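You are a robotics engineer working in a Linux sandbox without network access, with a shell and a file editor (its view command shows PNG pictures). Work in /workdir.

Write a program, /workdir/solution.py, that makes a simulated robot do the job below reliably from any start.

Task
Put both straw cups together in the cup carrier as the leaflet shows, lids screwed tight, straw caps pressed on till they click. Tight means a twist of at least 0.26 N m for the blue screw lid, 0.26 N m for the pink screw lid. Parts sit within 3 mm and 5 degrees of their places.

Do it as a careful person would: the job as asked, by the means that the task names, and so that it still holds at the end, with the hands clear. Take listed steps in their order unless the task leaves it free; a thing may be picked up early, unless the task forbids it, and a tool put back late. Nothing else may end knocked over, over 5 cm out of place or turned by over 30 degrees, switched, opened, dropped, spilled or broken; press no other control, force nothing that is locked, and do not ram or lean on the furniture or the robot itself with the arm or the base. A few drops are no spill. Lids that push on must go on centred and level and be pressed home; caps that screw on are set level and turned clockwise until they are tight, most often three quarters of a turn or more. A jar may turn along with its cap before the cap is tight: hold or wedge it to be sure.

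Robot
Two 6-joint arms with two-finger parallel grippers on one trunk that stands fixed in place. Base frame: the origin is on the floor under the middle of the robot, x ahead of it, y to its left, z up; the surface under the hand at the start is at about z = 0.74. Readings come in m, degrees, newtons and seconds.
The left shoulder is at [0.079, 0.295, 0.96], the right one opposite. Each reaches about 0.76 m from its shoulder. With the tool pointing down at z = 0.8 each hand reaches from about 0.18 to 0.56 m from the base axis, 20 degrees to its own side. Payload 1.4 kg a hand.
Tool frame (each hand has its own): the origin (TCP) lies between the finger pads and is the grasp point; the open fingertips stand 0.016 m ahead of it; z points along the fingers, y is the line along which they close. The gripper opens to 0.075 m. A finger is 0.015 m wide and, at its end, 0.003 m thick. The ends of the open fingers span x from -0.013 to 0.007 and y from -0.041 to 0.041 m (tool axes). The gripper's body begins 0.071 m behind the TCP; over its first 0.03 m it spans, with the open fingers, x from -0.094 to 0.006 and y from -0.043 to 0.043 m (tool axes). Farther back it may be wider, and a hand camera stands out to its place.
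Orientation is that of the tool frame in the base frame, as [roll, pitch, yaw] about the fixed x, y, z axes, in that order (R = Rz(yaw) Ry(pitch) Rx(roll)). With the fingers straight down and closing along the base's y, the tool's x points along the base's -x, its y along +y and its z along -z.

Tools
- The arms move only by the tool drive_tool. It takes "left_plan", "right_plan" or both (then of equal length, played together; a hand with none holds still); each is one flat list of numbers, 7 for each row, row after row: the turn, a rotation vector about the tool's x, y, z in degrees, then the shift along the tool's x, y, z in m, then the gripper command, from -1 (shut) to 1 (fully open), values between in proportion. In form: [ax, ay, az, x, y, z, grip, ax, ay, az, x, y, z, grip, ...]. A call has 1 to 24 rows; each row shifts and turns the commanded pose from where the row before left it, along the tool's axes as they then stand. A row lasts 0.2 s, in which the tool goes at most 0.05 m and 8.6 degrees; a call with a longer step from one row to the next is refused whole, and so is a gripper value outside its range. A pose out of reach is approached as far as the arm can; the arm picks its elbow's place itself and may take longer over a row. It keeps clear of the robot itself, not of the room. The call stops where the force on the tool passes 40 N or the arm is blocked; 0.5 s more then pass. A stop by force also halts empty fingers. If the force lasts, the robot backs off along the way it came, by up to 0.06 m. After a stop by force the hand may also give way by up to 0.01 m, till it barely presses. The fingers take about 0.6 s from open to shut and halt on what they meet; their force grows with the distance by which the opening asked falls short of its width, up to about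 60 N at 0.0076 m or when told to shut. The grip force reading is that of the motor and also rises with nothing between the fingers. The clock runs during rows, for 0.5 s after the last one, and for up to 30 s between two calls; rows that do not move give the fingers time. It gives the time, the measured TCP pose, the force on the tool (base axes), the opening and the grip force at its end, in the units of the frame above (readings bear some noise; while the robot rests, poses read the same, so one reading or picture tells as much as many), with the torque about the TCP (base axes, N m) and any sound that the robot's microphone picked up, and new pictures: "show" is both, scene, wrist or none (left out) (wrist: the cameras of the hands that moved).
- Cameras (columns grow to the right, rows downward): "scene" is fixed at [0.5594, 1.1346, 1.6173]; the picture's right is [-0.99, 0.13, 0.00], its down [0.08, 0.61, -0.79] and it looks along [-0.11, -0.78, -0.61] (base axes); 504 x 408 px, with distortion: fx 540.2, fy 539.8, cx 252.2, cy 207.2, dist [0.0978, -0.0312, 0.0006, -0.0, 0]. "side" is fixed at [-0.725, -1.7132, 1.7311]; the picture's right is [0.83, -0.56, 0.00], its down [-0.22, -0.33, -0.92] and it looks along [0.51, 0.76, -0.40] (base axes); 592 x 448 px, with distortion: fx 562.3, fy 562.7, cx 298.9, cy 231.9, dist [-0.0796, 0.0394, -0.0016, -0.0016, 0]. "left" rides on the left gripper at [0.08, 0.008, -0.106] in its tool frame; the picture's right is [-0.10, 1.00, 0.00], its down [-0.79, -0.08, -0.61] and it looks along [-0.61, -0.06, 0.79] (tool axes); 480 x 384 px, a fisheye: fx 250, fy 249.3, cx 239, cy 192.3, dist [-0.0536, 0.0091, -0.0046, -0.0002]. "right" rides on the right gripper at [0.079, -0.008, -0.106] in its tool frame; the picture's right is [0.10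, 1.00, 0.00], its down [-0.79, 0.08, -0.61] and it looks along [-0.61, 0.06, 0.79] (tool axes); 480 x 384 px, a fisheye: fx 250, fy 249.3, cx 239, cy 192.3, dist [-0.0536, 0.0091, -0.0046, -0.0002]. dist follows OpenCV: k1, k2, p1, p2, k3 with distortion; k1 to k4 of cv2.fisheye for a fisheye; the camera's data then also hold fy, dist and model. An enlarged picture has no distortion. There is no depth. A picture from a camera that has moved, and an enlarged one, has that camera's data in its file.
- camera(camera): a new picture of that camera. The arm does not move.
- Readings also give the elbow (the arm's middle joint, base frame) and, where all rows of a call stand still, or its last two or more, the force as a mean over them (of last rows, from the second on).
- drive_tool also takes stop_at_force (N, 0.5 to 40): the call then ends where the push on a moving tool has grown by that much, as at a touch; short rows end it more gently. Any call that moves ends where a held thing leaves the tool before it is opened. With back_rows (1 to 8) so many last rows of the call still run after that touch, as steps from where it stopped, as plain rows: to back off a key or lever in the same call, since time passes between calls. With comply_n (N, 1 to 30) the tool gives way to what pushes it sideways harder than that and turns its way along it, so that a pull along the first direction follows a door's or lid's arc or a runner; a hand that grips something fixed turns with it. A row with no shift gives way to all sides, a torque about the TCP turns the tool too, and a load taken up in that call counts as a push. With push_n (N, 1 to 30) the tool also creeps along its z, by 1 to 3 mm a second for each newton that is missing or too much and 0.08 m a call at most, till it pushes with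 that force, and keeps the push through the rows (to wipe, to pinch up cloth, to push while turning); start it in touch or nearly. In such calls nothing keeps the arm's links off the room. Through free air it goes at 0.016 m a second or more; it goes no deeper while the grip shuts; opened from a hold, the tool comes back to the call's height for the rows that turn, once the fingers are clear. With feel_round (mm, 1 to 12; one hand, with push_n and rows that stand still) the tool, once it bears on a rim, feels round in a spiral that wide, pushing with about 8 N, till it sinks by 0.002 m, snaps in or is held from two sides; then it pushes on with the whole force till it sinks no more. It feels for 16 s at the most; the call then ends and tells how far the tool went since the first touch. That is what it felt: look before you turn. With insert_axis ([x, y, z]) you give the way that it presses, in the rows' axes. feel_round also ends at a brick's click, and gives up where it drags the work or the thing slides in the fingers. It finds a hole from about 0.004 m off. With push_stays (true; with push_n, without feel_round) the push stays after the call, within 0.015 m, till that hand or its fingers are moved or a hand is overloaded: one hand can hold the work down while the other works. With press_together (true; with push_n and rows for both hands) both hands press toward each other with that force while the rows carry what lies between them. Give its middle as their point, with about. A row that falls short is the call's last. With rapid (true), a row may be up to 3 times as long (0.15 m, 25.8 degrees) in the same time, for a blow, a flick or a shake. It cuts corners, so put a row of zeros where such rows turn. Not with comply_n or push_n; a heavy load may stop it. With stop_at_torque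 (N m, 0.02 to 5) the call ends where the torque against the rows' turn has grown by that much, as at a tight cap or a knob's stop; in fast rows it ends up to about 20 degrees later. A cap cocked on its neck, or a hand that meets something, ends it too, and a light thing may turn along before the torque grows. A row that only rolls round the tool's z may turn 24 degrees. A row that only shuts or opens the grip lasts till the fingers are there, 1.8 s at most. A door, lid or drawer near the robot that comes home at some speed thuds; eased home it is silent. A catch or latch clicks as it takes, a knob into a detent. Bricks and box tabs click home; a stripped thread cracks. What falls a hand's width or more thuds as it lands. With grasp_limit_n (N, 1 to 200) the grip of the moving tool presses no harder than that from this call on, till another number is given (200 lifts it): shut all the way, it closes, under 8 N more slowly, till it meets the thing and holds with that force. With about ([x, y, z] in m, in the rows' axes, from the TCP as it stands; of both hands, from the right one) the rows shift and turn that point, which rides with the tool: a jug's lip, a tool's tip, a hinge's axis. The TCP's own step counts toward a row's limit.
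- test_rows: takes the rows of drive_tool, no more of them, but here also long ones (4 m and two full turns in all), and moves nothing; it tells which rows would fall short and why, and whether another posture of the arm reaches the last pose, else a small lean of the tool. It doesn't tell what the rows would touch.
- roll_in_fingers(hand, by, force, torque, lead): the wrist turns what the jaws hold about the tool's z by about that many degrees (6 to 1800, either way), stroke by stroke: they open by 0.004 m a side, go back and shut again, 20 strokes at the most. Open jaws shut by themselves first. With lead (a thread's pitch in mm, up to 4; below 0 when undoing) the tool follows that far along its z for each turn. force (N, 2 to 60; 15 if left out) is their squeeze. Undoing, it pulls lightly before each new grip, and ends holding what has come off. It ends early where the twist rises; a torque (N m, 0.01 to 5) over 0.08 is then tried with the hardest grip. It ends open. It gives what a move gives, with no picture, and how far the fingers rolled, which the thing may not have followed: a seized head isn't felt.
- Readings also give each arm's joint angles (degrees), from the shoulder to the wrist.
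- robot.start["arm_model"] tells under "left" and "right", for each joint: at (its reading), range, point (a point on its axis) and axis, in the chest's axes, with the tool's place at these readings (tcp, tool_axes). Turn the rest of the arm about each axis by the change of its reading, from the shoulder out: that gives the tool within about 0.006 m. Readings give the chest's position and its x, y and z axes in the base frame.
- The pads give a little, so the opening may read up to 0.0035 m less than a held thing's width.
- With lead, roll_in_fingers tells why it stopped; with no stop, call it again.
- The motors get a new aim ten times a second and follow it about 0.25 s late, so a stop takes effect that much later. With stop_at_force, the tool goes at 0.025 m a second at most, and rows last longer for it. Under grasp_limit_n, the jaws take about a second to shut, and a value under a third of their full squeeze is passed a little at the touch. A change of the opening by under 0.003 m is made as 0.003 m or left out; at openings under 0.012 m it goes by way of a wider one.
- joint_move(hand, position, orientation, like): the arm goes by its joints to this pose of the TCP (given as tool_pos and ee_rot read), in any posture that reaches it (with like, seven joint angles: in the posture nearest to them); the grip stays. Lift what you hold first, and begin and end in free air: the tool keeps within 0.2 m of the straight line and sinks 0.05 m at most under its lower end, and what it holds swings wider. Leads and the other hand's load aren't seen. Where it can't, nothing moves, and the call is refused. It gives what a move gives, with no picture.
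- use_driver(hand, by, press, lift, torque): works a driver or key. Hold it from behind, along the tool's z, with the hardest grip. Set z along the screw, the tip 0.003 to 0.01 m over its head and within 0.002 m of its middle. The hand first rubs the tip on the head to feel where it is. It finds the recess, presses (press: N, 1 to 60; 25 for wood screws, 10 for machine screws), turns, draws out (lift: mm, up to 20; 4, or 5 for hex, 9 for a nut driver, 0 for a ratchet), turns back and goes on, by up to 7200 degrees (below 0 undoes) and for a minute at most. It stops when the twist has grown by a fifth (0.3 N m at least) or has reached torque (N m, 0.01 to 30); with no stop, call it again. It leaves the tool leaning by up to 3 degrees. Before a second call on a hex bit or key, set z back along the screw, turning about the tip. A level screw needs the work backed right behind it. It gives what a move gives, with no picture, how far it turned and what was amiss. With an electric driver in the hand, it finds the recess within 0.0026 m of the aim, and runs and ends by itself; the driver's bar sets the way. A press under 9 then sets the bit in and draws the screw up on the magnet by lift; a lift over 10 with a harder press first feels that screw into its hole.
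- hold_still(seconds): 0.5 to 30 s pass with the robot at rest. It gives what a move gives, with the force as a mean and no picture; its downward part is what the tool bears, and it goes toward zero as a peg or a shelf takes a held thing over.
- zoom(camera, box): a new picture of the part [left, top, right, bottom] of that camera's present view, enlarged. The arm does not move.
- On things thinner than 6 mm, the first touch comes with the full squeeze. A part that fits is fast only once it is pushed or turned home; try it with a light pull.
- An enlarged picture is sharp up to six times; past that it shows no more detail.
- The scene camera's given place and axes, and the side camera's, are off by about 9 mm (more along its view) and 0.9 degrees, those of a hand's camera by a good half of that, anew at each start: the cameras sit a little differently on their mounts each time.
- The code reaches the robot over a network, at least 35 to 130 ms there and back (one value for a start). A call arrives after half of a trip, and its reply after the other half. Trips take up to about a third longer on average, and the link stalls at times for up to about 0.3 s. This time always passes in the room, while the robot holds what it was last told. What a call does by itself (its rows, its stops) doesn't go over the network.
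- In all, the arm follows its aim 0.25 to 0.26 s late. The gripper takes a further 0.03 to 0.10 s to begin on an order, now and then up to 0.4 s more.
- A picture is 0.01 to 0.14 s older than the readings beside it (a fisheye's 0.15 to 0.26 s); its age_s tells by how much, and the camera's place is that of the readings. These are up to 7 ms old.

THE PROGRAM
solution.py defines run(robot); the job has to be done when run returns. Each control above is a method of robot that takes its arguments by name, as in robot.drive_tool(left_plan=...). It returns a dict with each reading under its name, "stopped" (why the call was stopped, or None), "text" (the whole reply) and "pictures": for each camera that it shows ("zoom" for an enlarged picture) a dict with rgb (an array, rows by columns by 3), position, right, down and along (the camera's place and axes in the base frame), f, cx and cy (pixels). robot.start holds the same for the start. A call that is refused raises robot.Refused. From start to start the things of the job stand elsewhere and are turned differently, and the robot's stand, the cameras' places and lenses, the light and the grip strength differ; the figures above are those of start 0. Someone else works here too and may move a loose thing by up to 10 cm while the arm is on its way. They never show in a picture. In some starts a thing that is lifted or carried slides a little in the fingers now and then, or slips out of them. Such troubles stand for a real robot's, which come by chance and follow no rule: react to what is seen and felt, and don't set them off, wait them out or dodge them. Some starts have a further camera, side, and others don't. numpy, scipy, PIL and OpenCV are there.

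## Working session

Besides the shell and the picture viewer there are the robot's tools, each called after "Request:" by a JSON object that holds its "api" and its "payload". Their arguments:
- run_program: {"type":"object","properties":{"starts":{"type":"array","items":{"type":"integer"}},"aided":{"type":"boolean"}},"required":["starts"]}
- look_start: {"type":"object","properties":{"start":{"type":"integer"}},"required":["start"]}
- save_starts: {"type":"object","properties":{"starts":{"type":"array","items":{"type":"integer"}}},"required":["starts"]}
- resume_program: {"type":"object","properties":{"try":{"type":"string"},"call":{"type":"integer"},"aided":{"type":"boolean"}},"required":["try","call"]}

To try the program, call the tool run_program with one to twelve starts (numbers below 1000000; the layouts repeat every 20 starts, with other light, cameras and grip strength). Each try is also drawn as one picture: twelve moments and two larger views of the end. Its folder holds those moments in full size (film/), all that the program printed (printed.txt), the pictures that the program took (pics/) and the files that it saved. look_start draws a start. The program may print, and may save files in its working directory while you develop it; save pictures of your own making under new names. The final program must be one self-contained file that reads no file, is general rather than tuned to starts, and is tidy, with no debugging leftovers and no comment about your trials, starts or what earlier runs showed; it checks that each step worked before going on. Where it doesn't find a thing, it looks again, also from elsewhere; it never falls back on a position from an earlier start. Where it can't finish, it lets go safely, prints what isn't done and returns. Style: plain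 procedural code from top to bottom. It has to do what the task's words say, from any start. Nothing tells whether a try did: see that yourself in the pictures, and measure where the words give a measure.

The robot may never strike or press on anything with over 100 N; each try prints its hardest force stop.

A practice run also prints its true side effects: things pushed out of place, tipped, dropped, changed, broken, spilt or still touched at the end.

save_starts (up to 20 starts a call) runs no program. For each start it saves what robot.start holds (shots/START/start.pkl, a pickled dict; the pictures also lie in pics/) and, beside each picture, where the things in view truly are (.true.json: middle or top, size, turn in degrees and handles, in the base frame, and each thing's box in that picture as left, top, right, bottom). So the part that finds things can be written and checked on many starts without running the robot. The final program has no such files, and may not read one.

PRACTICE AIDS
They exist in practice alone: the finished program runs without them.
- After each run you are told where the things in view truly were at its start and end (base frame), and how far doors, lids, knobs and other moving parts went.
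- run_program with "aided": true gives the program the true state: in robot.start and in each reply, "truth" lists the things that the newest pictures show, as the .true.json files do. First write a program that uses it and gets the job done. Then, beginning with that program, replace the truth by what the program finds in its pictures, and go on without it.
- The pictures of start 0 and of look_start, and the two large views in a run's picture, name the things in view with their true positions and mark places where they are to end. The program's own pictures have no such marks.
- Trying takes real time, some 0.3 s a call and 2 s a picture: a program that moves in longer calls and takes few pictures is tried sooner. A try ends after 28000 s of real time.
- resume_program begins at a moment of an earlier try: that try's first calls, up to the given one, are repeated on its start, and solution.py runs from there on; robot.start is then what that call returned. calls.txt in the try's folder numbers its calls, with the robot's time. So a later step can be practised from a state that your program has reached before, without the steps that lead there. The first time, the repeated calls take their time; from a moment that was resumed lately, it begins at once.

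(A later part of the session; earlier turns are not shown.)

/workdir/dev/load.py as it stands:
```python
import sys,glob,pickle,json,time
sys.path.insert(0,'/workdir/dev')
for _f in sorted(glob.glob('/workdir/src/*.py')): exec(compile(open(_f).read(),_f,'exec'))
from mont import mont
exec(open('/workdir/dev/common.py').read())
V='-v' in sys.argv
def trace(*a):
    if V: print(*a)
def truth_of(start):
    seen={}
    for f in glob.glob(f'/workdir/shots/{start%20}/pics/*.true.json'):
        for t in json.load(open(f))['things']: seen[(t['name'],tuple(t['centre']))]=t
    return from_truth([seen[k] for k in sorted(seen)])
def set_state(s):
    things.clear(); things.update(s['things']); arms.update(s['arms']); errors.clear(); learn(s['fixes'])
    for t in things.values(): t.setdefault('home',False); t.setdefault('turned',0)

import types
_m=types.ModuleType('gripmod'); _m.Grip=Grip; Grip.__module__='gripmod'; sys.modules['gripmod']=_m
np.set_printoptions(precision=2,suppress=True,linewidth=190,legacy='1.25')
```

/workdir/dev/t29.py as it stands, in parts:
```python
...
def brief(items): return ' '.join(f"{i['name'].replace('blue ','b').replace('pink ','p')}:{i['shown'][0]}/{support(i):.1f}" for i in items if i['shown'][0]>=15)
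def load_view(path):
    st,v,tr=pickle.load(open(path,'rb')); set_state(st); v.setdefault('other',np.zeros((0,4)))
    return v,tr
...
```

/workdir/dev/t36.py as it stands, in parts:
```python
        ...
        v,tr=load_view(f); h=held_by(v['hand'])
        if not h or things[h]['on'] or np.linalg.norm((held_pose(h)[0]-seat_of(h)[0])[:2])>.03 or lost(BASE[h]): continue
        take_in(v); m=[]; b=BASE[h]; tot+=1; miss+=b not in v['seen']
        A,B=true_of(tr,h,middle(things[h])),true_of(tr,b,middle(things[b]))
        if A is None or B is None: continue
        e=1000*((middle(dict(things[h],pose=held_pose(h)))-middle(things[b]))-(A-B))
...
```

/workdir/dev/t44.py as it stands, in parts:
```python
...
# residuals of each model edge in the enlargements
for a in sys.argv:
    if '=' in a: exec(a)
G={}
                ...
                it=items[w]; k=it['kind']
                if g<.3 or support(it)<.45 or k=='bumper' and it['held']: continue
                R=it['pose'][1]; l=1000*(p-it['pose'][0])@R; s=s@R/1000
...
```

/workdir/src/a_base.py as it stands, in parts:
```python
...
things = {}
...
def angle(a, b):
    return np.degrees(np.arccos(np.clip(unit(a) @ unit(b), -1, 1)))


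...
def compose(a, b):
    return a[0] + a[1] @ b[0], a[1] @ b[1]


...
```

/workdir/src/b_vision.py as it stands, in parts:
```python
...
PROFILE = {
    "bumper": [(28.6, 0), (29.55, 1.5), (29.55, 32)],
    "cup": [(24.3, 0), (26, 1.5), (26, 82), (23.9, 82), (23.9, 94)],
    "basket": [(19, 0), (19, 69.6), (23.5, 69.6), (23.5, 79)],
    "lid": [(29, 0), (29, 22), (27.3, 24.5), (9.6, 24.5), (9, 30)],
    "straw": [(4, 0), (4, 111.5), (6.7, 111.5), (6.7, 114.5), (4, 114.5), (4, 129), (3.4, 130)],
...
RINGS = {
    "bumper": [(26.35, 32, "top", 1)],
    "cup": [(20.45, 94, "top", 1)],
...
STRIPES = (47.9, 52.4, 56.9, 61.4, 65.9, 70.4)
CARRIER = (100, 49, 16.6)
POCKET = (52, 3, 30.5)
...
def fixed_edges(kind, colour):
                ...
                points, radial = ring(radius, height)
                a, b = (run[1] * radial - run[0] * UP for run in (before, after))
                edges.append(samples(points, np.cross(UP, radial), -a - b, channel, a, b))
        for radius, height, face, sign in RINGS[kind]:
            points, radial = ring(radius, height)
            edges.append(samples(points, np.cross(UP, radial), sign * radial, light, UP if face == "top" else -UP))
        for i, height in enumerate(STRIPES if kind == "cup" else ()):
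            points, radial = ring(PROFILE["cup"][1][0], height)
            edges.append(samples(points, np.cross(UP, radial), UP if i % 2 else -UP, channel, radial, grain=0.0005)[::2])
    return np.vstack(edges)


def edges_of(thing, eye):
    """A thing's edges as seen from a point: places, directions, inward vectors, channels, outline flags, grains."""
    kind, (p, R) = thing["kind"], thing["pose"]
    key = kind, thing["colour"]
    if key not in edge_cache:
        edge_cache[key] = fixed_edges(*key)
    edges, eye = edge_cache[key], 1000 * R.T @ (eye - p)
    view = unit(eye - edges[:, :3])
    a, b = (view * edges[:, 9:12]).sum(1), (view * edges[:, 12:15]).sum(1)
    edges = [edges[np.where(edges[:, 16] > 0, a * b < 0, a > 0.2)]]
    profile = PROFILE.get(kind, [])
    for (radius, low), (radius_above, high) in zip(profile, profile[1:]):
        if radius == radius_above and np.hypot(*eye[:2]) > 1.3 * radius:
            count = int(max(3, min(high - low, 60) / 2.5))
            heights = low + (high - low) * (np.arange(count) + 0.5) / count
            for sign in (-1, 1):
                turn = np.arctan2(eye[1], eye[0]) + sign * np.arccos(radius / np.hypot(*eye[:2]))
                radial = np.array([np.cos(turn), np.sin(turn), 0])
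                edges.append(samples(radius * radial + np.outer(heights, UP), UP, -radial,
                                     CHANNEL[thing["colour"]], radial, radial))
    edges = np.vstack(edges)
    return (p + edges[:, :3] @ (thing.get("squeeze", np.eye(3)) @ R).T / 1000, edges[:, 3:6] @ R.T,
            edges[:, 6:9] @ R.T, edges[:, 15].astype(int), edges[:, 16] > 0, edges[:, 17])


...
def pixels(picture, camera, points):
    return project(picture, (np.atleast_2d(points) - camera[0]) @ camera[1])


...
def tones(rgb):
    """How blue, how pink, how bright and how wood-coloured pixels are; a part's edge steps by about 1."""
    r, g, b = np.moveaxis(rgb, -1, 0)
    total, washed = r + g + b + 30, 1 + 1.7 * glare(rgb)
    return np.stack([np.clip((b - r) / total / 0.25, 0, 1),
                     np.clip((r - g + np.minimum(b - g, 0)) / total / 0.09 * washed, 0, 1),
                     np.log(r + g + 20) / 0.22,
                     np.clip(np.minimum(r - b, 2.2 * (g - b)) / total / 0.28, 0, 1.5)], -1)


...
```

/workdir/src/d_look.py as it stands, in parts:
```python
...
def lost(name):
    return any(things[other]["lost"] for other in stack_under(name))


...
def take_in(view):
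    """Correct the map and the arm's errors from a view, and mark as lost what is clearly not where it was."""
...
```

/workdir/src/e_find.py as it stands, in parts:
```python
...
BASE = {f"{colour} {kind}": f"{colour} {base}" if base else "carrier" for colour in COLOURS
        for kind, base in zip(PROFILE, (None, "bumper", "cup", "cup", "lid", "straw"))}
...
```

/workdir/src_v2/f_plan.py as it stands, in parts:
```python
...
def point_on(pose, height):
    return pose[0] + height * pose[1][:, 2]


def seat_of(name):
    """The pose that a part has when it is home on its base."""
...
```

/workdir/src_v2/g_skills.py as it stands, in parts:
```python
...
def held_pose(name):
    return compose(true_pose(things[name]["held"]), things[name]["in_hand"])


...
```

```bash
cd /workdir; export OMP_NUM_THREADS=1 OPENBLAS_NUM_THREADS=1; cat > dev/t45.py <<'P'
exec(open('/workdir/dev/t29.py').read())
tiles=[]
for run_,n,name in (('019_start45',158,'blue basket'),('019_start45',165,'blue basket'),('019_start45',228,'pink basket'),('019_start40',267,'pink basket')):
    v,tr=load_view(f'/workdir/runs/{run_}/view_{n:03d}.pkl'); take_in(v); it=[i for i in LAST['items'] if i['name']==name][0]
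    pic=v['pictures'][-1]; cam=compose(v['tool'],v['mount']); p,R=it['pose']; e=(cam[0]-p)@R; a0=np.arctan2(e[1],e[0])
    A,Z=np.meshgrid(a0+np.radians(np.arange(-60,60,.5)),np.arange(-4,76,.1)); P=np.c_[19*np.cos(A.ravel()),19*np.sin(A.ravel()),Z.ravel()]/1000@R.T+p
    u=pixels(pic,cam,P).astype(np.float32); im=cv2.remap(pic['rgb'][:,:,::-1].copy(),u[:,0].reshape(A.shape),u[:,1].reshape(A.shape),cv2.INTER_LINEAR)
    g=im.mean(2)[:,60:180]; dark=np.percentile(g,8,axis=1)<.6*np.percentile(g,70,axis=1); print(n,(Z[1:,0][np.diff(dark.astype(int))!=0]).round(1))
P
python3 dev/t45.py
```

```text
158 [ 5.1 21.1 25.8 41.7 46.4 62.2]
165 [ 0.6  0.9  5.4 21.6 26.2 42.2 47.  62.3]
228 [ 0.5  4.7 21.2 25.9 42.  46.9 62.7 74.5]
267 [-0.2  0.3  5.5 21.2 26.3 42.  47.  62.7 67.8 70.7]
```

```bash
cd /workdir; export OMP_NUM_THREADS=1 OPENBLAS_NUM_THREADS=1; python3 - <<'P'
def sub(path,a,b):
    s=open(path).read(); assert s.count(a)==1,(path,a); open(path,'w').write(s.replace(a,b))
sub('src/b_vision.py','''            heights = low + (high - low) * (np.arange(count) + 0.5) / count
''','''            heights = low + (high - low) * (np.arange(count) + 0.5) / count
            if kind == "basket" and thing.get("held"):
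                heights = heights[(heights < SLOTS[0]) | (heights > SLOTS[1])]
''')
sub('src/b_vision.py','''CARRIER = (100''','''SLOTS = (5, 63)
CARRIER = (100''')
P
python3 dev/t36.py 019_start40 019_start45 -p | grep "basket"; python3 dev/t43.py 019_start45 177:1:blue_basket:20:40 177:0:blue_basket:45:70 165:1:blue_basket:20:45 165:0:blue_basket:45:70
```

```text
019_start40 190 blue basket 17.1 [ 1.7 -0.3 -1.4] 1.1 [1] 
019_start40 196 blue basket -0.0 [ 2.9 -0.9 -1.5] 1.6 [2] 
019_start40 201 blue basket 4.1 [ 2.8 -1.1 -2.4] 0.8 [1] 
019_start40 204 blue basket -7.4 [ 0.6  0.1 -1. ] 2.1 [2] 
019_start40 207 blue basket -18.2 [ 2.4 -1.4 -1.7] 0.8 [0] 
019_start40 267 pink basket 13.1 [ 0.5 -0.7 -0.4] 1.0 [1] 
019_start40 272 pink basket 1.8 [ 1.2 -0.3  0.3] 0.5 [1] 
019_start40 275 pink basket -5.1 [ 1.   0.3 -0.6] 1.3 [2] 
019_start40 278 pink basket -17.1 [ 0.6  0.2 -0.6] 0.4 [1] 
019_start45 168 blue basket 13.8 [ 3.6 -0.2 -0.7] 1.1 [1] 
019_start45 174 blue basket 2.5 [ 1.8 -1.2 -1. ] 0.5 [0] 
019_start45 177 blue basket 1.9 [ 3.3 -1.6 -0.6] 0.6 [1] 
019_start45 181 blue basket 3.5 [ 2.2 -0.9 -1. ] 0.6 [1] 
019_start45 185 blue basket -3.7 [ 1.7 -0.6 -1.2] 1.2 [1] 
019_start45 188 blue basket 12.3 [ 3.7 -0.2 -2.2] 0.9 [1] 
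019_start45 193 blue basket 0.0 [ 1.6 -1.1 -1.5] 0.1 [0] 
019_start45 198 blue basket 5.9 [ 1.8 -1.7 -1.6] 0.4 [0] 
019_start45 203 blue basket 5.0 [ 1.7 -1.3 -1.5] 0.5 [0] 
019_start45 207 blue basket -8.7 [ 1.5 -0.4 -1.3] 1.3 [2] 
019_start45 210 blue basket -22.7 [ 2.5 -0.8 -1.2] 0.1 [1] 
019_start45 228 pink basket 14.9 [1.1 0.1 0.4] 0.8 [0] 
019_start45 234 pink basket 1.4 [ 1.  -0.   0.9] 0.1 [1] 
019_start45 237 pink basket -5.7 [ 0.3  1.2 -0.2] 1.8 [2] 
019_start45 240 pink basket -15.6 [ 0.6  0.7 -0.1] 0.1 [1] 
basket     15 mean [ 2.1 -0.8 -1. ] sd [1.  0.6 0.9] xy rms 2.46 max 3.7
basket in  9 mean [ 1.2 -0.1 -0.9] sd [0.8 0.8 0.5] xy rms 1.66 max 2.8
```

View /workdir/v/s.jpg

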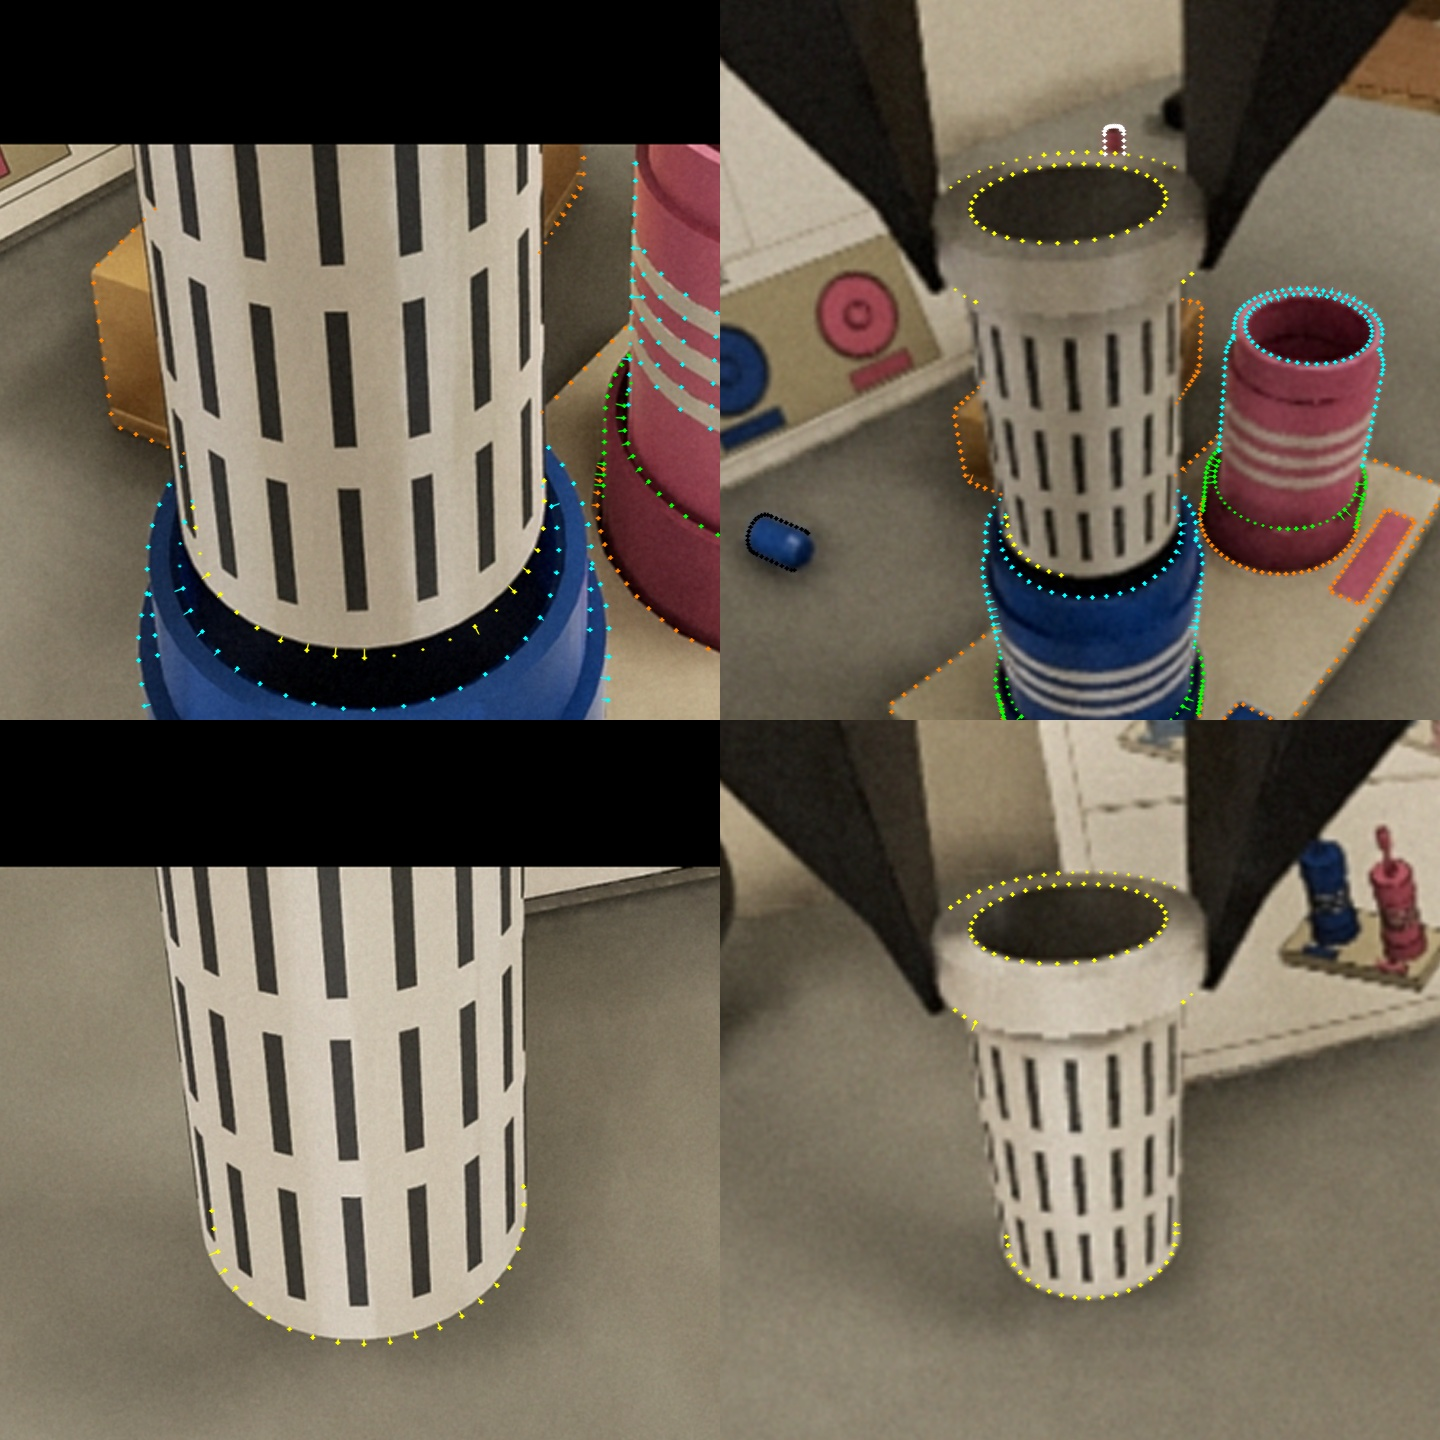

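```bash
cd /workdir; export OMP_NUM_THREADS=1 OPENBLAS_NUM_THREADS=1; python3 - <<'P'
s=open('dev/t36.py').read()
s=s.replace("for a in sys.argv:\n","FORCE=0; ONLY=''\nfor a in sys.argv:\n")
s=s.replace("        take_in(v); m=[]","        if ONLY not in h: continue\n        if FORCE: things[h]['loose']=FORCE\n        take_in(v); m=[]")
open('dev/t36.py','w').write(s)
s=open('dev/t44.py').read()
s=s.replace("for a in sys.argv:\n","HELD=None\nfor a in sys.argv:\n").replace("if g<.3 or","if HELD is not None and bool(it['held'])!=HELD or g<.3 or")
open('dev/t44.py','w').write(s)
P
T="python3 dev/t36.py 019_start40 019_start45 FORCE=3 ONLY='basket'"
f(){ echo "$@"; python3 dev/t36.py 019_start40 019_start45 FORCE=3 'ONLY="basket"' "$@" | grep "^basket"; }
(f x=1; f 'SLOTS=(0,0)'; f 'PROFILE["basket"]=[(19,0),(19,69.6),(23,69.6),(23,79)];RINGS["basket"]=[(16.6,79,"top",1)]';  f 'PROFILE["basket"]=[(19,0),(19,69.6),(23,69.6),(23,79)]') > /tmp/a.txt & python3 dev/t44.py 019_start40 019_start45 020_start45 HELD=False | grep -v carrier; wait; cat /tmp/a.txt
```

```text
('basket', 17.0, 79.0, 'far') 153 [0.13] mad mm 0.07
('basket', 17.0, 79.0, 'near') 172 [0.03] mad mm 0.1
('basket', 19.0, 'sil') 176 [0.17] mad mm 0.32
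('basket', 19.0, -0.0, 'near') 88 [-0.41] mad mm 0.37
('basket', 23.5, 'sil') 60 [0.01] mad mm 0.09
('basket', 23.5, 69.6, 'near') 290 [-0.08] mad mm 0.13
('basket', 23.5, 79.0, 'far') 196 [0.06] mad mm 0.07
('basket', 23.5, 79.0, 'near') 26 [-0.01] mad mm 0.08
('bumper', 26.3, 32.0, 'far') 118 [-0.06] mad mm 0.12
('bumper', 26.3, 32.0, 'near') 765 [0.3] mad mm 0.39
('bumper', 26.4, 32.0, 'far') 170 [-0.07] mad mm 0.13
('bumper', 26.4, 32.0, 'near') 1401 [0.37] mad mm 0.41
('bumper', 28.6, 0.0, 'near') 35 [-0.05] mad mm 0.28
('bumper', 29.5, 'sil') 491 [0.02] mad mm 0.3
('bumper', 29.5, 1.5, 'near') 43 [-0.31] mad mm 0.16
('bumper', 29.5, 32.0, 'far') 246 [0.43] mad mm 0.43
('bumper', 29.5, 32.0, 'near') 209 [-0.12] mad mm 0.16
('bumper', 29.6, 'sil') 917 [0.03] mad mm 0.3
('bumper', 29.6, 1.5, 'near') 64 [-0.31] mad mm 0.24
('bumper', 29.6, 32.0, 'far') 402 [0.29] mad mm 0.37
('bumper', 29.6, 32.0, 'near') 402 [-0.13] mad mm 0.2
('cap', 4.5, -0.0, 'far') 37 [-0.49] mad mm 0.09
('cap', 4.5, -0.0, 'near') 36 [-0.38] mad mm 0.16
('cap', 5.3, 24.0, 'far') 55 [-0.12] mad mm 1.09
('cap', 9.0, 'sil') 165 [0.06] mad mm 0.43
('cap', 9.0, -0.0, 'near') 114 [0.14] mad mm 0.36
('cap', 9.0, 0.0, 'far') 34 [0.74] mad mm 0.46
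('cap', 9.0, 19.0, 'far') 44 [-0.2] mad mm 0.45
('cup', 20.4, 94.0, 'far') 144 [0.01] mad mm 0.13
('cup', 20.4, 94.0, 'near') 408 [0.03] mad mm 0.15
('cup', 20.5, 94.0, 'far') 119 [-0.02] mad mm 0.11
('cup', 20.5, 94.0, 'near') 277 [0.05] mad mm 0.15
('cup', 23.9, 'sil') 318 [-0.15] mad mm 0.08
('cup', 23.9, 94.0, 'far') 370 [0.16] mad mm 0.28
('cup', 23.9, 94.0, 'near') 120 [-0.13] mad mm 0.15
('cup', 26.0, 'sil') 2264 [-0.11] mad mm 0.21
('cup', 26.0, 1.5, 'near') 129 [-0.29] mad mm 0.23
('cup', 26.0, 47.9, 'near') 588 [-0.05] mad mm 0.06
('cup', 26.0, 52.4, 'near') 625 [-0.02] mad mm 0.07
('cup', 26.0, 56.9, 'near') 665 [-0.04] mad mm 0.05
('cup', 26.0, 61.4, 'near') 698 [0.01] mad mm 0.07
('cup', 26.0, 65.9, 'near') 707 [-0.03] mad mm 0.05
('cup', 26.0, 70.4, 'near') 734 [0.03] mad mm 0.08
('cup', 26.0, 82.0, 'far') 171 [0.07] mad mm 0.1
('cup', 26.0, 82.0, 'near') 184 [-0.12] mad mm 0.09
('lid', 27.3, 24.5, 'far') 421 [0.29] mad mm 0.17
('lid', 29.0, 'sil') 582 [0.01] mad mm 0.16
('lid', 29.0, 0.0, 'near') 908 [0.01] mad mm 0.2
('lid', 29.0, 22.0, 'far') 564 [0.31] mad mm 0.18
('lid', 29.0, 22.0, 'near') 211 [0.01] mad mm 0.15
('lid', 6.2, 30.0, 'far') 383 [-0.07] mad mm 0.08
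('lid', 6.2, 30.0, 'near') 559 [-0.13] mad mm 0.09
('lid', 9.0, 30.0, 'far') 401 [0.] mad mm 0.1
('straw', 3.4, 130.0, 'far') 31 [0.09] mad mm 0.12
('straw', 4.0, 'sil') 344 [-0.08] mad mm 0.16
('straw', 6.7, 'sil') 36 [-0.01] mad mm 0.09
('straw', 6.7, 111.5, 'near') 73 [0.] mad mm 0.11
('straw', 6.7, 114.5, 'far') 52 [0.08] mad mm 0.11
x=1
basket     15 mean [ 2.4 -0.4 -1.1] sd [1.  0.3 0.8] xy rms 2.68 max 4.3
basket in  9 mean [ 0.8 -0.3 -0.7] sd [0.6 0.6 0.4] xy rms 1.22 max 1.9
SLOTS=(0,0)
basket     15 mean [ 2.  -0.9 -0.9] sd [1.  0.6 1. ] xy rms 2.44 max 4.1
basket in  9 mean [ 1.3 -0.1 -1. ] sd [0.9 0.9 0.6] xy rms 1.87 max 3.6
PROFILE["basket"]=[(19,0),(19,69.6),(23,69.6),(23,79)];RINGS["basket"]=[(16.6,79,"top",1)]
basket     15 mean [ 1.7 -0.4 -0.5] sd [1.1 0.3 1. ] xy rms 2.1 max 3.7
basket in  9 mean [-1.1 -0.2  0.4] sd [0.4 0.6 0.6] xy rms 1.31 max 1.8
PROFILE["basket"]=[(19,0),(19,69.6),(23,69.6),(23,79)]
basket     15 mean [ 2.3 -0.4 -0.9] sd [1.  0.3 0.9] xy rms 2.56 max 4.2
basket in  9 mean [ 0.6 -0.3 -0.5] sd [1.2 0.7 0.7] xy rms 1.5 max 3.2
```

```bash
cd /workdir; export OMP_NUM_THREADS=1 OPENBLAS_NUM_THREADS=1; 
f(){ echo "$@"; python3 dev/t36.py 019_start40 019_start45 FORCE=3 'ONLY="basket"' "$@" | grep "^basket"; }
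(f 'PROFILE["basket"]=[(17.5,0),(19,1.5),(19,69.6),(23.5,69.6),(23.5,79)]';  f 'PROFILE["basket"]=[(17.5,0),(19,1.5),(19,69.6),(23.5,69.6),(23.5,79)];SLOTS=(0,0)'; f 'PROFILE["basket"]=[(17.5,0),(19.2,1.5),(19.2,69.6),(23.5,69.6),(23.5,79)]' ) > /tmp/a.txt & (f 'PROFILE["basket"]=[(17.5,0),(19,2.5),(19,69.6),(23.5,69.6),(23.5,79)]'; python3 dev/t44.py 019_start40 019_start45 'PROFILE["basket"]=[(17.5,0),(19,1.5),(19,69.6),(23.5,69.6),(23.5,79)]'| grep basket); wait; cat /tmp/a.txt
```

```text
PROFILE["basket"]=[(17.5,0),(19,2.5),(19,69.6),(23.5,69.6),(23.5,79)]
basket     15 mean [ 0.3 -0.5 -0.3] sd [0.5 0.4 0.6] xy rms 0.9 max 1.8
basket in  9 mean [ 0.8 -0.3 -0.7] sd [0.6 0.6 0.4] xy rms 1.22 max 1.9
('basket', 17.0, 79.0, 'far') 153 [0.13] mad mm 0.06
('basket', 17.0, 79.0, 'near') 221 [-0.] mad mm 0.12
('basket', 19.0, 'sil') 211 [0.16] mad mm 0.29
('basket', 19.0, 1.5, 'near') 433 [0.02] mad mm 0.22
('basket', 23.5, 'sil') 60 [0.01] mad mm 0.09
('basket', 23.5, 69.6, 'near') 454 [-0.12] mad mm 0.18
('basket', 23.5, 79.0, 'far') 196 [0.06] mad mm 0.07
('basket', 23.5, 79.0, 'near') 26 [-0.01] mad mm 0.07
PROFILE["basket"]=[(17.5,0),(19,1.5),(19,69.6),(23.5,69.6),(23.5,79)]
basket     15 mean [ 1.5 -0.4 -0.7] sd [0.8 0.3 0.8] xy rms 1.75 max 3.1
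basket in  9 mean [ 0.8 -0.3 -0.7] sd [0.6 0.5 0.4] xy rms 1.23 max 1.9
PROFILE["basket"]=[(17.5,0),(19,1.5),(19,69.6),(23.5,69.6),(23.5,79)];SLOTS=(0,0)
basket     15 mean [ 1.5 -0.9 -0.8] sd [0.8 0.6 0.9] xy rms 2.03 max 3.4
basket in  9 mean [ 1.4 -0.1 -1. ] sd [1.  0.9 0.6] xy rms 1.95 max 3.6
PROFILE["basket"]=[(17.5,0),(19.2,1.5),(19.2,69.6),(23.5,69.6),(23.5,79)]
basket     15 mean [ 1.7 -0.5 -0.8] sd [0.8 0.3 0.8] xy rms 1.91 max 3.3
basket in  9 mean [ 0.9 -0.3 -0.8] sd [0.6 0.6 0.4] xy rms 1.25 max 2.0
```

```bash
cd /workdir; export OMP_NUM_THREADS=1 OPENBLAS_NUM_THREADS=1; sed -i 's/"basket": \[(19, 0), (19, 69.6)/"basket": [(16.5, 0), (19, 2.5), (19, 69.6)/' src/b_vision.py
f(){ echo "$@"; python3 dev/t36.py 019_start40 019_start45 020_start45 FORCE=3 "$@" | grep "mean"; }
(f 'ONLY="cup"';  f 'ONLY="cup"' 'PROFILE["cup"][:2]=[(24,0),(26,2)]'; f 'ONLY="cup"' 'PROFILE["cup"][:2]=[(23.5,0),(26,2.5)]';  f 'ONLY="cup"' 'PROFILE["cup"][:2]=[(24,0),(26,2)];RINGS["bumper"]=[(26.6,32,"top",1)]'; f 'ONLY="straw"' ) > /tmp/a.txt & (f 'ONLY="lid"'; f 'ONLY="lid"' 'PROFILE["lid"][1:3]=[(29,22.4),(27.3,24.8)]'; f 'ONLY="lid"' 'PROFILE["lid"][1:3]=[(29,22.4),(27.3,24.8)];RINGS["bumper"]=[(26.6,32,"top",1)]'); wait; cat /tmp/a.txt
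```

```text
ONLY="lid"
lid        19 mean [ 0.9 -1.2  0.6] sd [0.7 1.1 0.6] xy rms 1.96 max 2.8
lid in     3 mean [ 1.  -0.6  1.4] sd [1.1 1.4 0.9] xy rms 2.12 max 2.6
ONLY="lid" PROFILE["lid"][1:3]=[(29,22.4),(27.3,24.8)]
lid        19 mean [ 1.  -1.1  0.4] sd [0.6 1.  0.5] xy rms 1.93 max 2.8
lid in     3 mean [ 1.1 -0.6  1.2] sd [1.1 1.3 0.9] xy rms 2.13 max 2.5
ONLY="lid" PROFILE["lid"][1:3]=[(29,22.4),(27.3,24.8)];RINGS["bumper"]=[(26.6,32,"top",1)]
lid        19 mean [ 0.8 -1.1  0.4] sd [0.7 1.  0.5] xy rms 1.9 max 2.8
lid in     3 mean [ 1.  -0.6  1.2] sd [1.  1.3 0.8] xy rms 1.99 max 2.5
ONLY="cup"
cup        15 mean [ 0.6  0.3 -0.9] sd [0.5 0.3 0.5] xy rms 0.96 max 1.9
cup in     5 mean [ 1.6 -0.2  0.1] sd [0.3 0.5 1. ] xy rms 1.76 max 2.1
ONLY="cup" PROFILE["cup"][:2]=[(24,0),(26,2)]
cup        15 mean [ 0.6  0.3 -0.9] sd [0.6 0.3 0.6] xy rms 0.94 max 1.9
cup in     5 mean [ 1.6 -0.2  0.1] sd [0.3 0.5 1. ] xy rms 1.72 max 2.0
ONLY="cup" PROFILE["cup"][:2]=[(23.5,0),(26,2.5)]
cup        15 mean [ 0.5  0.4 -1. ] sd [0.6 0.3 0.6] xy rms 0.93 max 1.8
cup in     5 mean [ 1.1 -0.3  0.1] sd [1.  0.5 1. ] xy rms 1.61 max 2.2
ONLY="cup" PROFILE["cup"][:2]=[(24,0),(26,2)];RINGS["bumper"]=[(26.6,32,"top",1)]
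cup        15 mean [ 0.4  0.4 -0.9] sd [0.5 0.3 0.5] xy rms 0.82 max 1.6
cup in     5 mean [ 1.4 -0.3  0.1] sd [0.2 0.4 1. ] xy rms 1.46 max 1.8
ONLY="straw"
straw      8 mean [ 0.9 -0.2 -2.5] sd [1.8 0.4 3.4] xy rms 2.08 max 3.7
straw in   4 mean [ 0.3 -0.3 -3.4] sd [0.7 0.3 3.7] xy rms 0.88 max 1.1
```

```bash
cd /workdir; export OMP_NUM_THREADS=1 OPENBLAS_NUM_THREADS=1; python3 - <<'P'
def sub(path,a,b):
    s=open(path).read(); assert s.count(a)==1,(path,a); open(path,'w').write(s.replace(a,b))
sub('src/b_vision.py','[(24.3, 0), (26, 1.5), (26, 82)','[(24, 0), (26, 2), (26, 82)')
sub('src/b_vision.py','[(28.6, 0), (29.55, 1.5), (29.55, 32)]','[(28.3, 0), (29.55, 1.9), (29.55, 32)]')
sub('src/b_vision.py','[(26.35, 32, "top", 1)]','[(26.6, 32, "top", 1)]')
sub('src/b_vision.py','(29, 22), (27.3, 24.5), (9.6, 24.5)','(29, 22.4), (27.3, 24.8), (9.6, 24.8)')
sub('src/b_vision.py','''            if kind == "basket" and thing.get("held"):
                heights = heights[(heights < SLOTS[0]) | (heights > SLOTS[1])]
''','''            if kind == "basket" and thing.get("held"):
                heights = heights[(heights < SLOTS[0]) | (heights > SLOTS[1])]
            if kind == "bumper" and thing.get("tied"):
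                heights = heights[heights > BLOW]
''')
sub('src/b_vision.py','''np.clip((r - g + np.minimum(b - g, 0)) / total''','''np.clip((r - g + np.minimum(b - g, 0) - DARK) / total''')
sub('src/b_vision.py','''grain=0.0005)[::2])''','''grain=0.0005)[::SKIP])''')
sub('src/b_vision.py','''SLOTS = (5, 63)''','''SLOTS = (5, 63)
BLOW=0;DARK=0;SKIP=2''')
P
f(){ echo "$@"; python3 dev/t36.py 019_start40 019_start45 020_start45 FORCE=3 'ONLY="lid"' "$@" | grep "mean"; }
(f BLOW=40; f DARK=8; f SKIP=1 ) > /tmp/a.txt & (f 'BLOW=40;DARK=8'; f 'BLOW=40;DARK=8;SKIP=1';  f 'DARK=14;SKIP=1'); wait; cat /tmp/a.txt
```

```text
BLOW=40;DARK=8
lid        19 mean [ 0.1 -0.8  0.4] sd [0.5 0.7 0.5] xy rms 1.2 max 1.9
lid in     3 mean [ 0.9 -0.7  1.4] sd [1.  1.2 0.9] xy rms 1.93 max 2.4
BLOW=40;DARK=8;SKIP=1
lid        19 mean [ 0.1 -0.8  0.4] sd [0.6 0.7 0.5] xy rms 1.25 max 2.1
lid in     3 mean [ 0.9 -0.6  1.3] sd [1.  1.2 0.9] xy rms 1.9 max 2.3
DARK=14;SKIP=1
lid        19 mean [ 0.  -0.7  0.4] sd [0.5 0.6 0.5] xy rms 1.04 max 1.8
lid in     3 mean [ 1.1 -0.5  1.3] sd [1.1 1.2 0.9] xy rms 1.99 max 2.3
BLOW=40
lid        19 mean [ 0.2 -0.9  0.4] sd [0.5 0.9 0.5] xy rms 1.37 max 2.2
lid in     3 mean [ 0.9 -0.7  1.3] sd [1.  1.2 0.9] xy rms 1.93 max 2.4
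DARK=8
lid        19 mean [ 0.3 -0.8  0.4] sd [0.5 0.9 0.5] xy rms 1.36 max 2.4
lid in     3 mean [ 1.  -0.6  1.3] sd [1.  1.2 0.8] xy rms 1.95 max 2.4
SKIP=1
lid        19 mean [ 0.8 -1.1  0.4] sd [0.7 0.9 0.5] xy rms 1.78 max 2.8
lid in     3 mean [ 1.  -0.5  1.2] sd [1.  1.2 0.9] xy rms 1.97 max 2.3
```

```bash
cd /workdir; export OMP_NUM_THREADS=1 OPENBLAS_NUM_THREADS=1; python3 dev/t43.py 020_start45 396:1:pink_cup:35:45 409:1:pink_cup:35:45 385:1:pink_cup:35:45 360:1:pink_cup:35:45 'DARK=14;SKIP=1';  python3 dev/t42.py 020_start45 396 409 'DARK=14;SKIP=1' | cut -c1-100
```

```text
396 {'name': 'cup carrier', 'centre': [0.45, -0.14, 0.748], 'size': [0.2, 0.098, 0.017], 'yaw': -90.
yaw -90.89008625911009 eye [ 12.77 -53.68 256.43]
  blue bumper  [-51.2   2.3  21. ] [-51.   2.  21.] 0 [0.745, 0.777]
  blue cup     [-51.2   2.2  56. ] [-51.   2.  56.] 0 [0.749, 0.843]
  blue basket  [-51.2   2.2  72.9] [-51.   3.  72.] 0 [0.773, 0.852]
  blue lid     [-51.2   2.1 105.3] [-51.   2. 106.] 0 [0.831, 0.861]
  pink bumper  [52.6  2.3 21. ] [53.  3. 21.] 0 [0.745, 0.777]
  pink cup     [52.8  2.5 56. ] [53.  3. 56.] 0 [0.749, 0.843]
  pink basket  [52.8  2.5 72.9] [53.  2. 72.] 0 [0.773, 0.852]
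  pink lid     [ 50.1  -2.9 130.3] [ 50.  -1. 129.] 2 [0.853, 0.885]
409 {'name': 'cup carrier', 'centre': [0.45, -0.14, 0.748], 'size': [0.2, 0.098, 0.017], 'yaw': -90.
yaw -90.93013225045335 eye [ 15.09 -50.84 249.37]
  blue bumper  [-50.9   2.1  21. ] [-51.   2.  21.] 0 [0.745, 0.777]
  blue cup     [-51.    2.1  56. ] [-51.   2.  56.] 0 [0.749, 0.843]
  blue basket  [-51.    2.1  72.9] [-51.   3.  72.] 0 [0.773, 0.852]
  blue lid     [-51.    2.1 106.4] [-51.   2. 106.] 0 [0.831, 0.861]
  pink bumper  [52.4  2.2 21. ] [53.  3. 21.] 0 [0.745, 0.777]
  pink cup     [52.4  2.  56. ] [53.  2. 56.] 0 [0.749, 0.843]
  pink basket  [52.4  2.  72.9] [52.  1. 73.] 0 [0.773, 0.852]
  pink lid     [ 51.9  -1.5 122.6] [ 52.  -0. 121.] 2 [0.844, 0.878]
```

View /workdir/v/s.jpg

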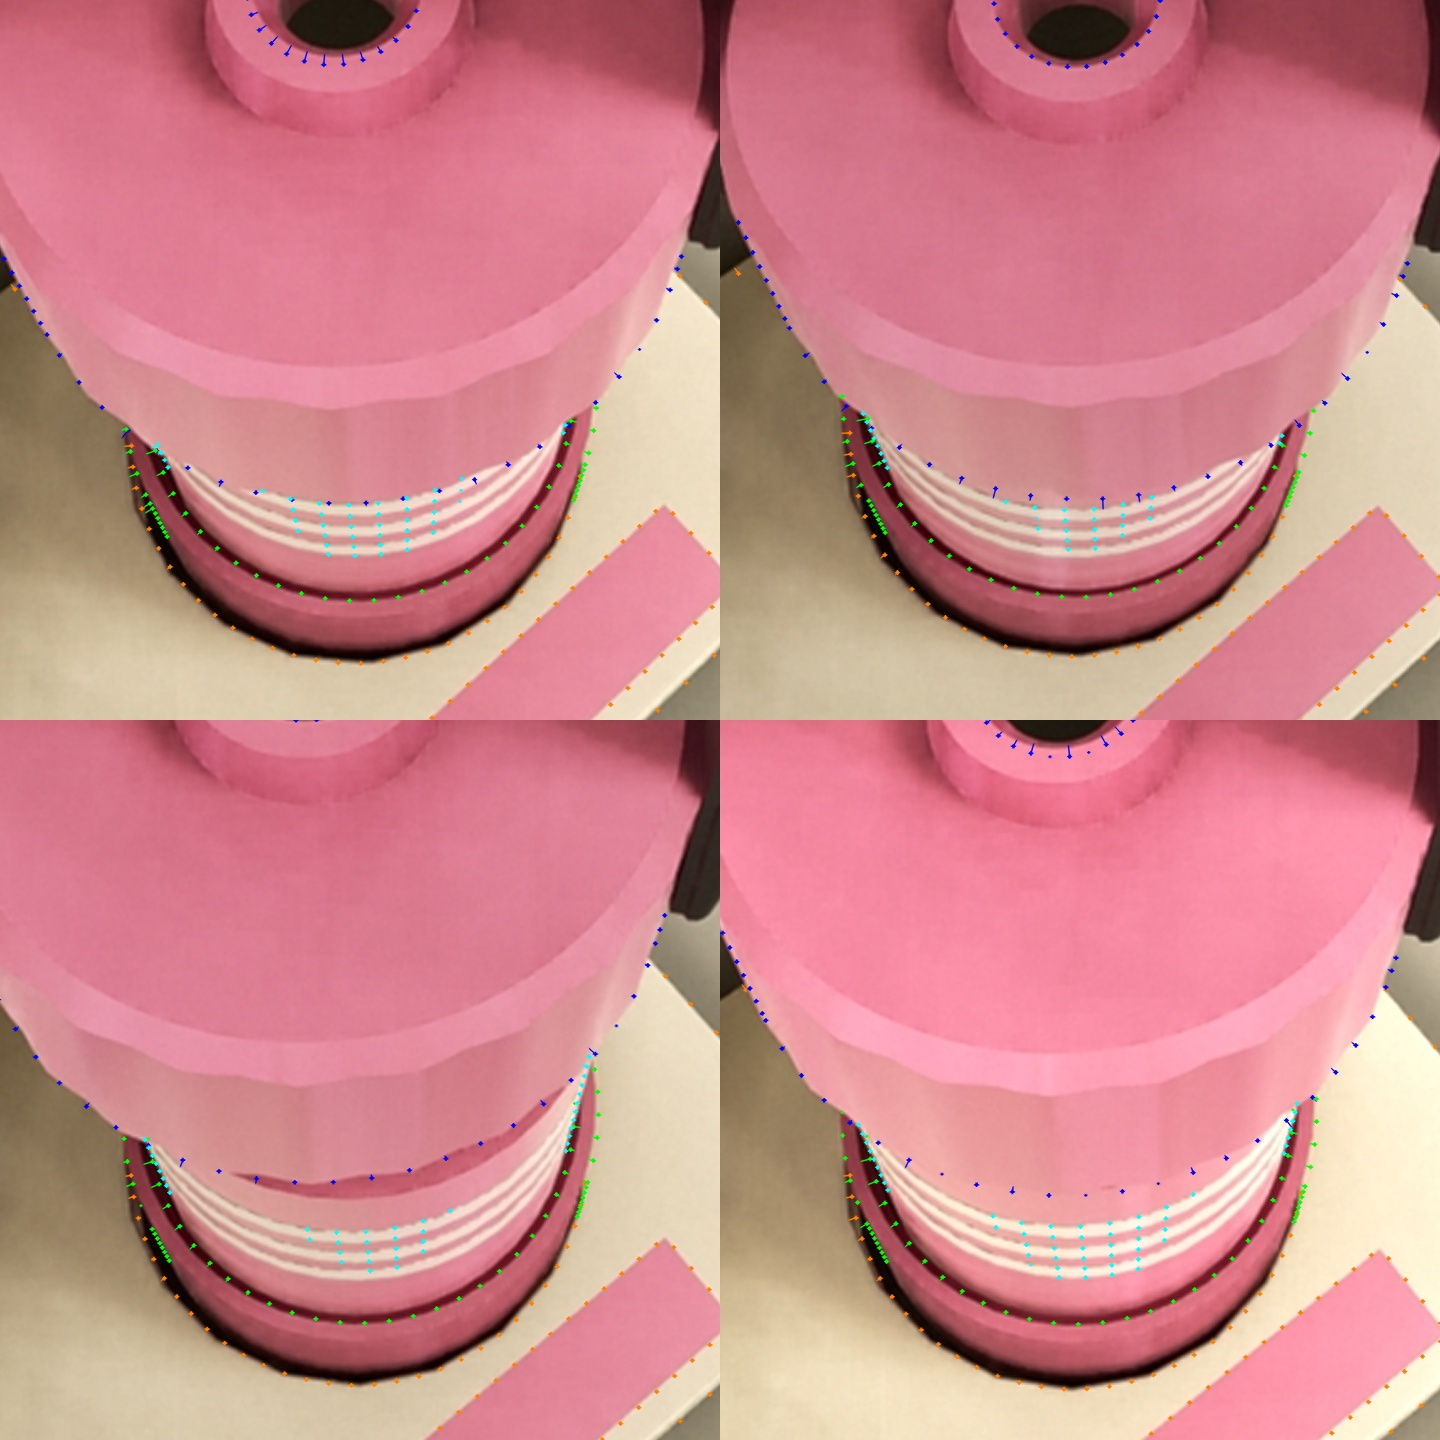

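```bash
cd /workdir; export OMP_NUM_THREADS=1 OPENBLAS_NUM_THREADS=1; python3 - <<'P'
def sub(path,a,b):
    s=open(path).read(); assert s.count(a)==1,(path,a); open(path,'w').write(s.replace(a,b))
sub('src/b_vision.py','''            if kind == "bumper" and thing.get("tied"):
                heights = heights[heights > BLOW]
''','')
sub('src/b_vision.py','''np.clip((r - g + np.minimum(b - g, 0) - DARK) / total / 0.09 * washed, 0, 1)''','''np.clip((r - g + np.minimum(b - g, 0)) / total / 0.09 * washed, 0, np.clip(r / 25 - 1, 0, 1))''')
sub('src/b_vision.py','''[::SKIP])''',''')''')
sub('src/b_vision.py','''
BLOW=0;DARK=0;SKIP=2''','')
s=open('dev/t36.py').read()
s=s.replace("""        if not h or things[h]['on'] or np.linalg.norm((held_pose(h)[0]-seat_of(h)[0])[:2])>.03 or lost(BASE[h]): continue
        if ONLY not in h: continue
        if FORCE: things[h]['loose']=FORCE
        take_in(v); m=[]""","""        if not h or things[h]['on'] or lost(BASE[h]): carried={}; continue
        if ONLY not in h: continue
        if FORCE: things[h]['loose']=FORCE
        if h in carried: things[h]['in_hand']=carried[h]
        before=things[h]['in_hand']; take_in(v); carried={h:things[h]['in_hand']}
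        if '-p' in sys.argv and np.linalg.norm(before[0]-carried[h][0])>.0003: print('     in hand',n,1000*point_on(before,things[h]['grip'].height),'->',1000*point_on(carried[h],things[h]['grip'].height),round(angle(before[1][:,2],carried[h][1][:,2]),1),brief([i for i in LAST['items'] if i['name']==h]))
        if np.linalg.norm((held_pose(h)[0]-seat_of(h)[0])[:2])>.03: continue
        m=[]""").replace("E={};","carried={}; E={};")
open('dev/t36.py','w').write(s)
P
python3 dev/t36.py 019_start40 019_start45 | tail -12 > /tmp/a.txt & python3 dev/t36.py 020_start45 -p; wait; cat /tmp/a.txt
```

```text
     in hand 347 [-0.21 -0.    8.75] -> [-0.52  0.19  8.93] 0.7 plid:173/0.9
020_start45 350 pink lid 13.4 [-0.2  0.6  0.8] 2.2 [2] 
020_start45 355 pink lid 1.1 [-0.6  0.1  0.6] 1.9 [2] 
020_start45 360 pink lid 0.4 [-0.1 -0.8  0.9] 2.1 [2] 
020_start45 365 pink lid 6.6 [ 0.  -0.8  0.1] 1.7 [2] 
020_start45 369 pink lid 0.3 [ 0.2 -0.5 -0.2] 2.4 [2] 
020_start45 372 pink lid 10.4 [ 0.  -1.6  0.9] 2.7 [3] 
020_start45 378 pink lid 4.2 [ 0.2 -1.   0.7] 2.2 [2] 
020_start45 382 pink lid -0.3 [-0.2 -1.1  0.2] 1.9 [1] 
020_start45 385 pink lid 11.9 [ 1.4 -2.   1.4] 1.8 [1] 
020_start45 391 pink lid 2.0 [-0.5 -0.9  0.5] 1.8 [1] 
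020_start45 396 pink lid 2.2 [-0.5 -1.   0.6] 1.6 [2] 
020_start45 400 pink lid 0.1 [-0.5 -0.9 -0.4] 2.0 [2] 
020_start45 403 pink lid 15.9 [ 0.2 -1.8  0.4] 1.5 [1] 
020_start45 406 pink lid 6.0 [ 0.1 -0.8  0.5] 1.2 [1] 
020_start45 409 pink lid -5.4 [-0.6 -1.2  1.1] 2.2 [2] 
     in hand 482 [-0.13  0.   12.34] -> [-3.15 -0.16 11.52] 0.4 bstraw:108/0.9
     in hand 485 [-3.15 -0.16 11.52] -> [-3.47 -0.28 12.43] 0.6 bstraw:82/0.9
020_start45 485 blue straw 15.7 [ 1.3  0.3 -4.3] 0.3 [1] 
020_start45 491 blue straw 6.9 [ 0.3 -0.2 -5.1] 0.6 [0] 
020_start45 496 blue straw 4.7 [ 0.6  0.2 -5.3] 0.4 [1] 
     in hand 499 [-3.47 -0.27 12.43] -> [-3.56 -0.24 12.38] 0.2 bstraw:68/0.9
020_start45 499 blue straw -2.4 [ 0.3  0.1 -5.4] 0.5 [1] 
     in hand 502 [-3.56 -0.24 12.38] -> [-3.56 -0.24 12.42] 0.2 bstraw:60/0.8
020_start45 502 blue straw -14.5 [-0.8 -0.3 -4.5] 0.5 [0] 
     in hand 516 [-0.27 -0.    8.44] -> [-0.01 -0.19  8.82] 0.7 pstraw:112/0.9
     in hand 519 [-0.01 -0.19  8.82] -> [ 2.55 -0.3  10.3 ] 1.4 pstraw:93/0.8
020_start45 519 pink straw 12.8 [-0.4  0.2 -2.3] 1.8 [1] 
020_start45 526 pink straw 0.3 [ 0.2 -0.4 -3.7] 1.3 [1] 
020_start45 531 pink straw -1.8 [-0.4 -0.7 -2.8] 0.9 [1] 
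020_start45 536 pink straw -2.0 [ 0.2 -1.1 -3. ] 0.9 [1] 
020_start45 541 pink straw 1.7 [ 0.3 -0.3 -3.3] 1.4 [1] 
     in hand 546 [ 2.56 -0.3  10.3 ] -> [ 2.56 -0.39 10.34] 0.2 pstraw:71/0.8
020_start45 546 pink straw -12.2 [-0.3 -0.2 -3.2] 1.2 [3] 
020_start45 549 pink straw -23.8 [ 0.2 -0.7 -3.8] 1.1 [1] 
lid        14 mean [-0.  -0.9  0.5] sd [0.5 0.7 0.5] xy rms 1.22 max 2.4
lid in     1 mean [-0.6 -1.2  1.1] sd [0. 0. 0.] xy rms 1.35 max 1.4
straw      6 mean [ 0.4 -0.  -4. ] sd [0.5 0.3 1.1] xy rms 0.68 max 1.3
straw in   6 mean [-0.1 -0.5 -3.8] sd [0.4 0.4 0.9] xy rms 0.77 max 1.1
all xy 1.04 z 2.73 base unseen 0 of 27 6s
bumper     12 mean [-0.4  0.5 -0.4] sd [0.7 0.5 1.5] xy rms 1.01 max 1.6
bumper in  4 mean [ 0.3  0.1 -0.7] sd [1.1 0.7 1.3] xy rms 1.38 max 1.9
cup        15 mean [ 0.5  0.4 -1.1] sd [0.6 0.3 0.6] xy rms 0.91 max 1.6
cup in     5 mean [ 1.3 -0.   0. ] sd [0.2 0.2 1. ] xy rms 1.35 max 1.6
basket     15 mean [ 0.6 -0.5 -0.4] sd [0.6 0.4 0.7] xy rms 1.05 max 2.2
basket in  9 mean [ 0.4  0.  -0.5] sd [0.5 0.6 0.3] xy rms 0.88 max 1.4
lid        5 mean [ 0.7 -0.2 -0.3] sd [0.5 0.4 0.4] xy rms 1.0 max 1.4
lid in     2 mean [1.8 0.3 1.5] sd [0.1 0.1 1.1] xy rms 1.81 max 1.9
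all xy 1.07 z 1.12 base unseen 2 of 67 15s
```

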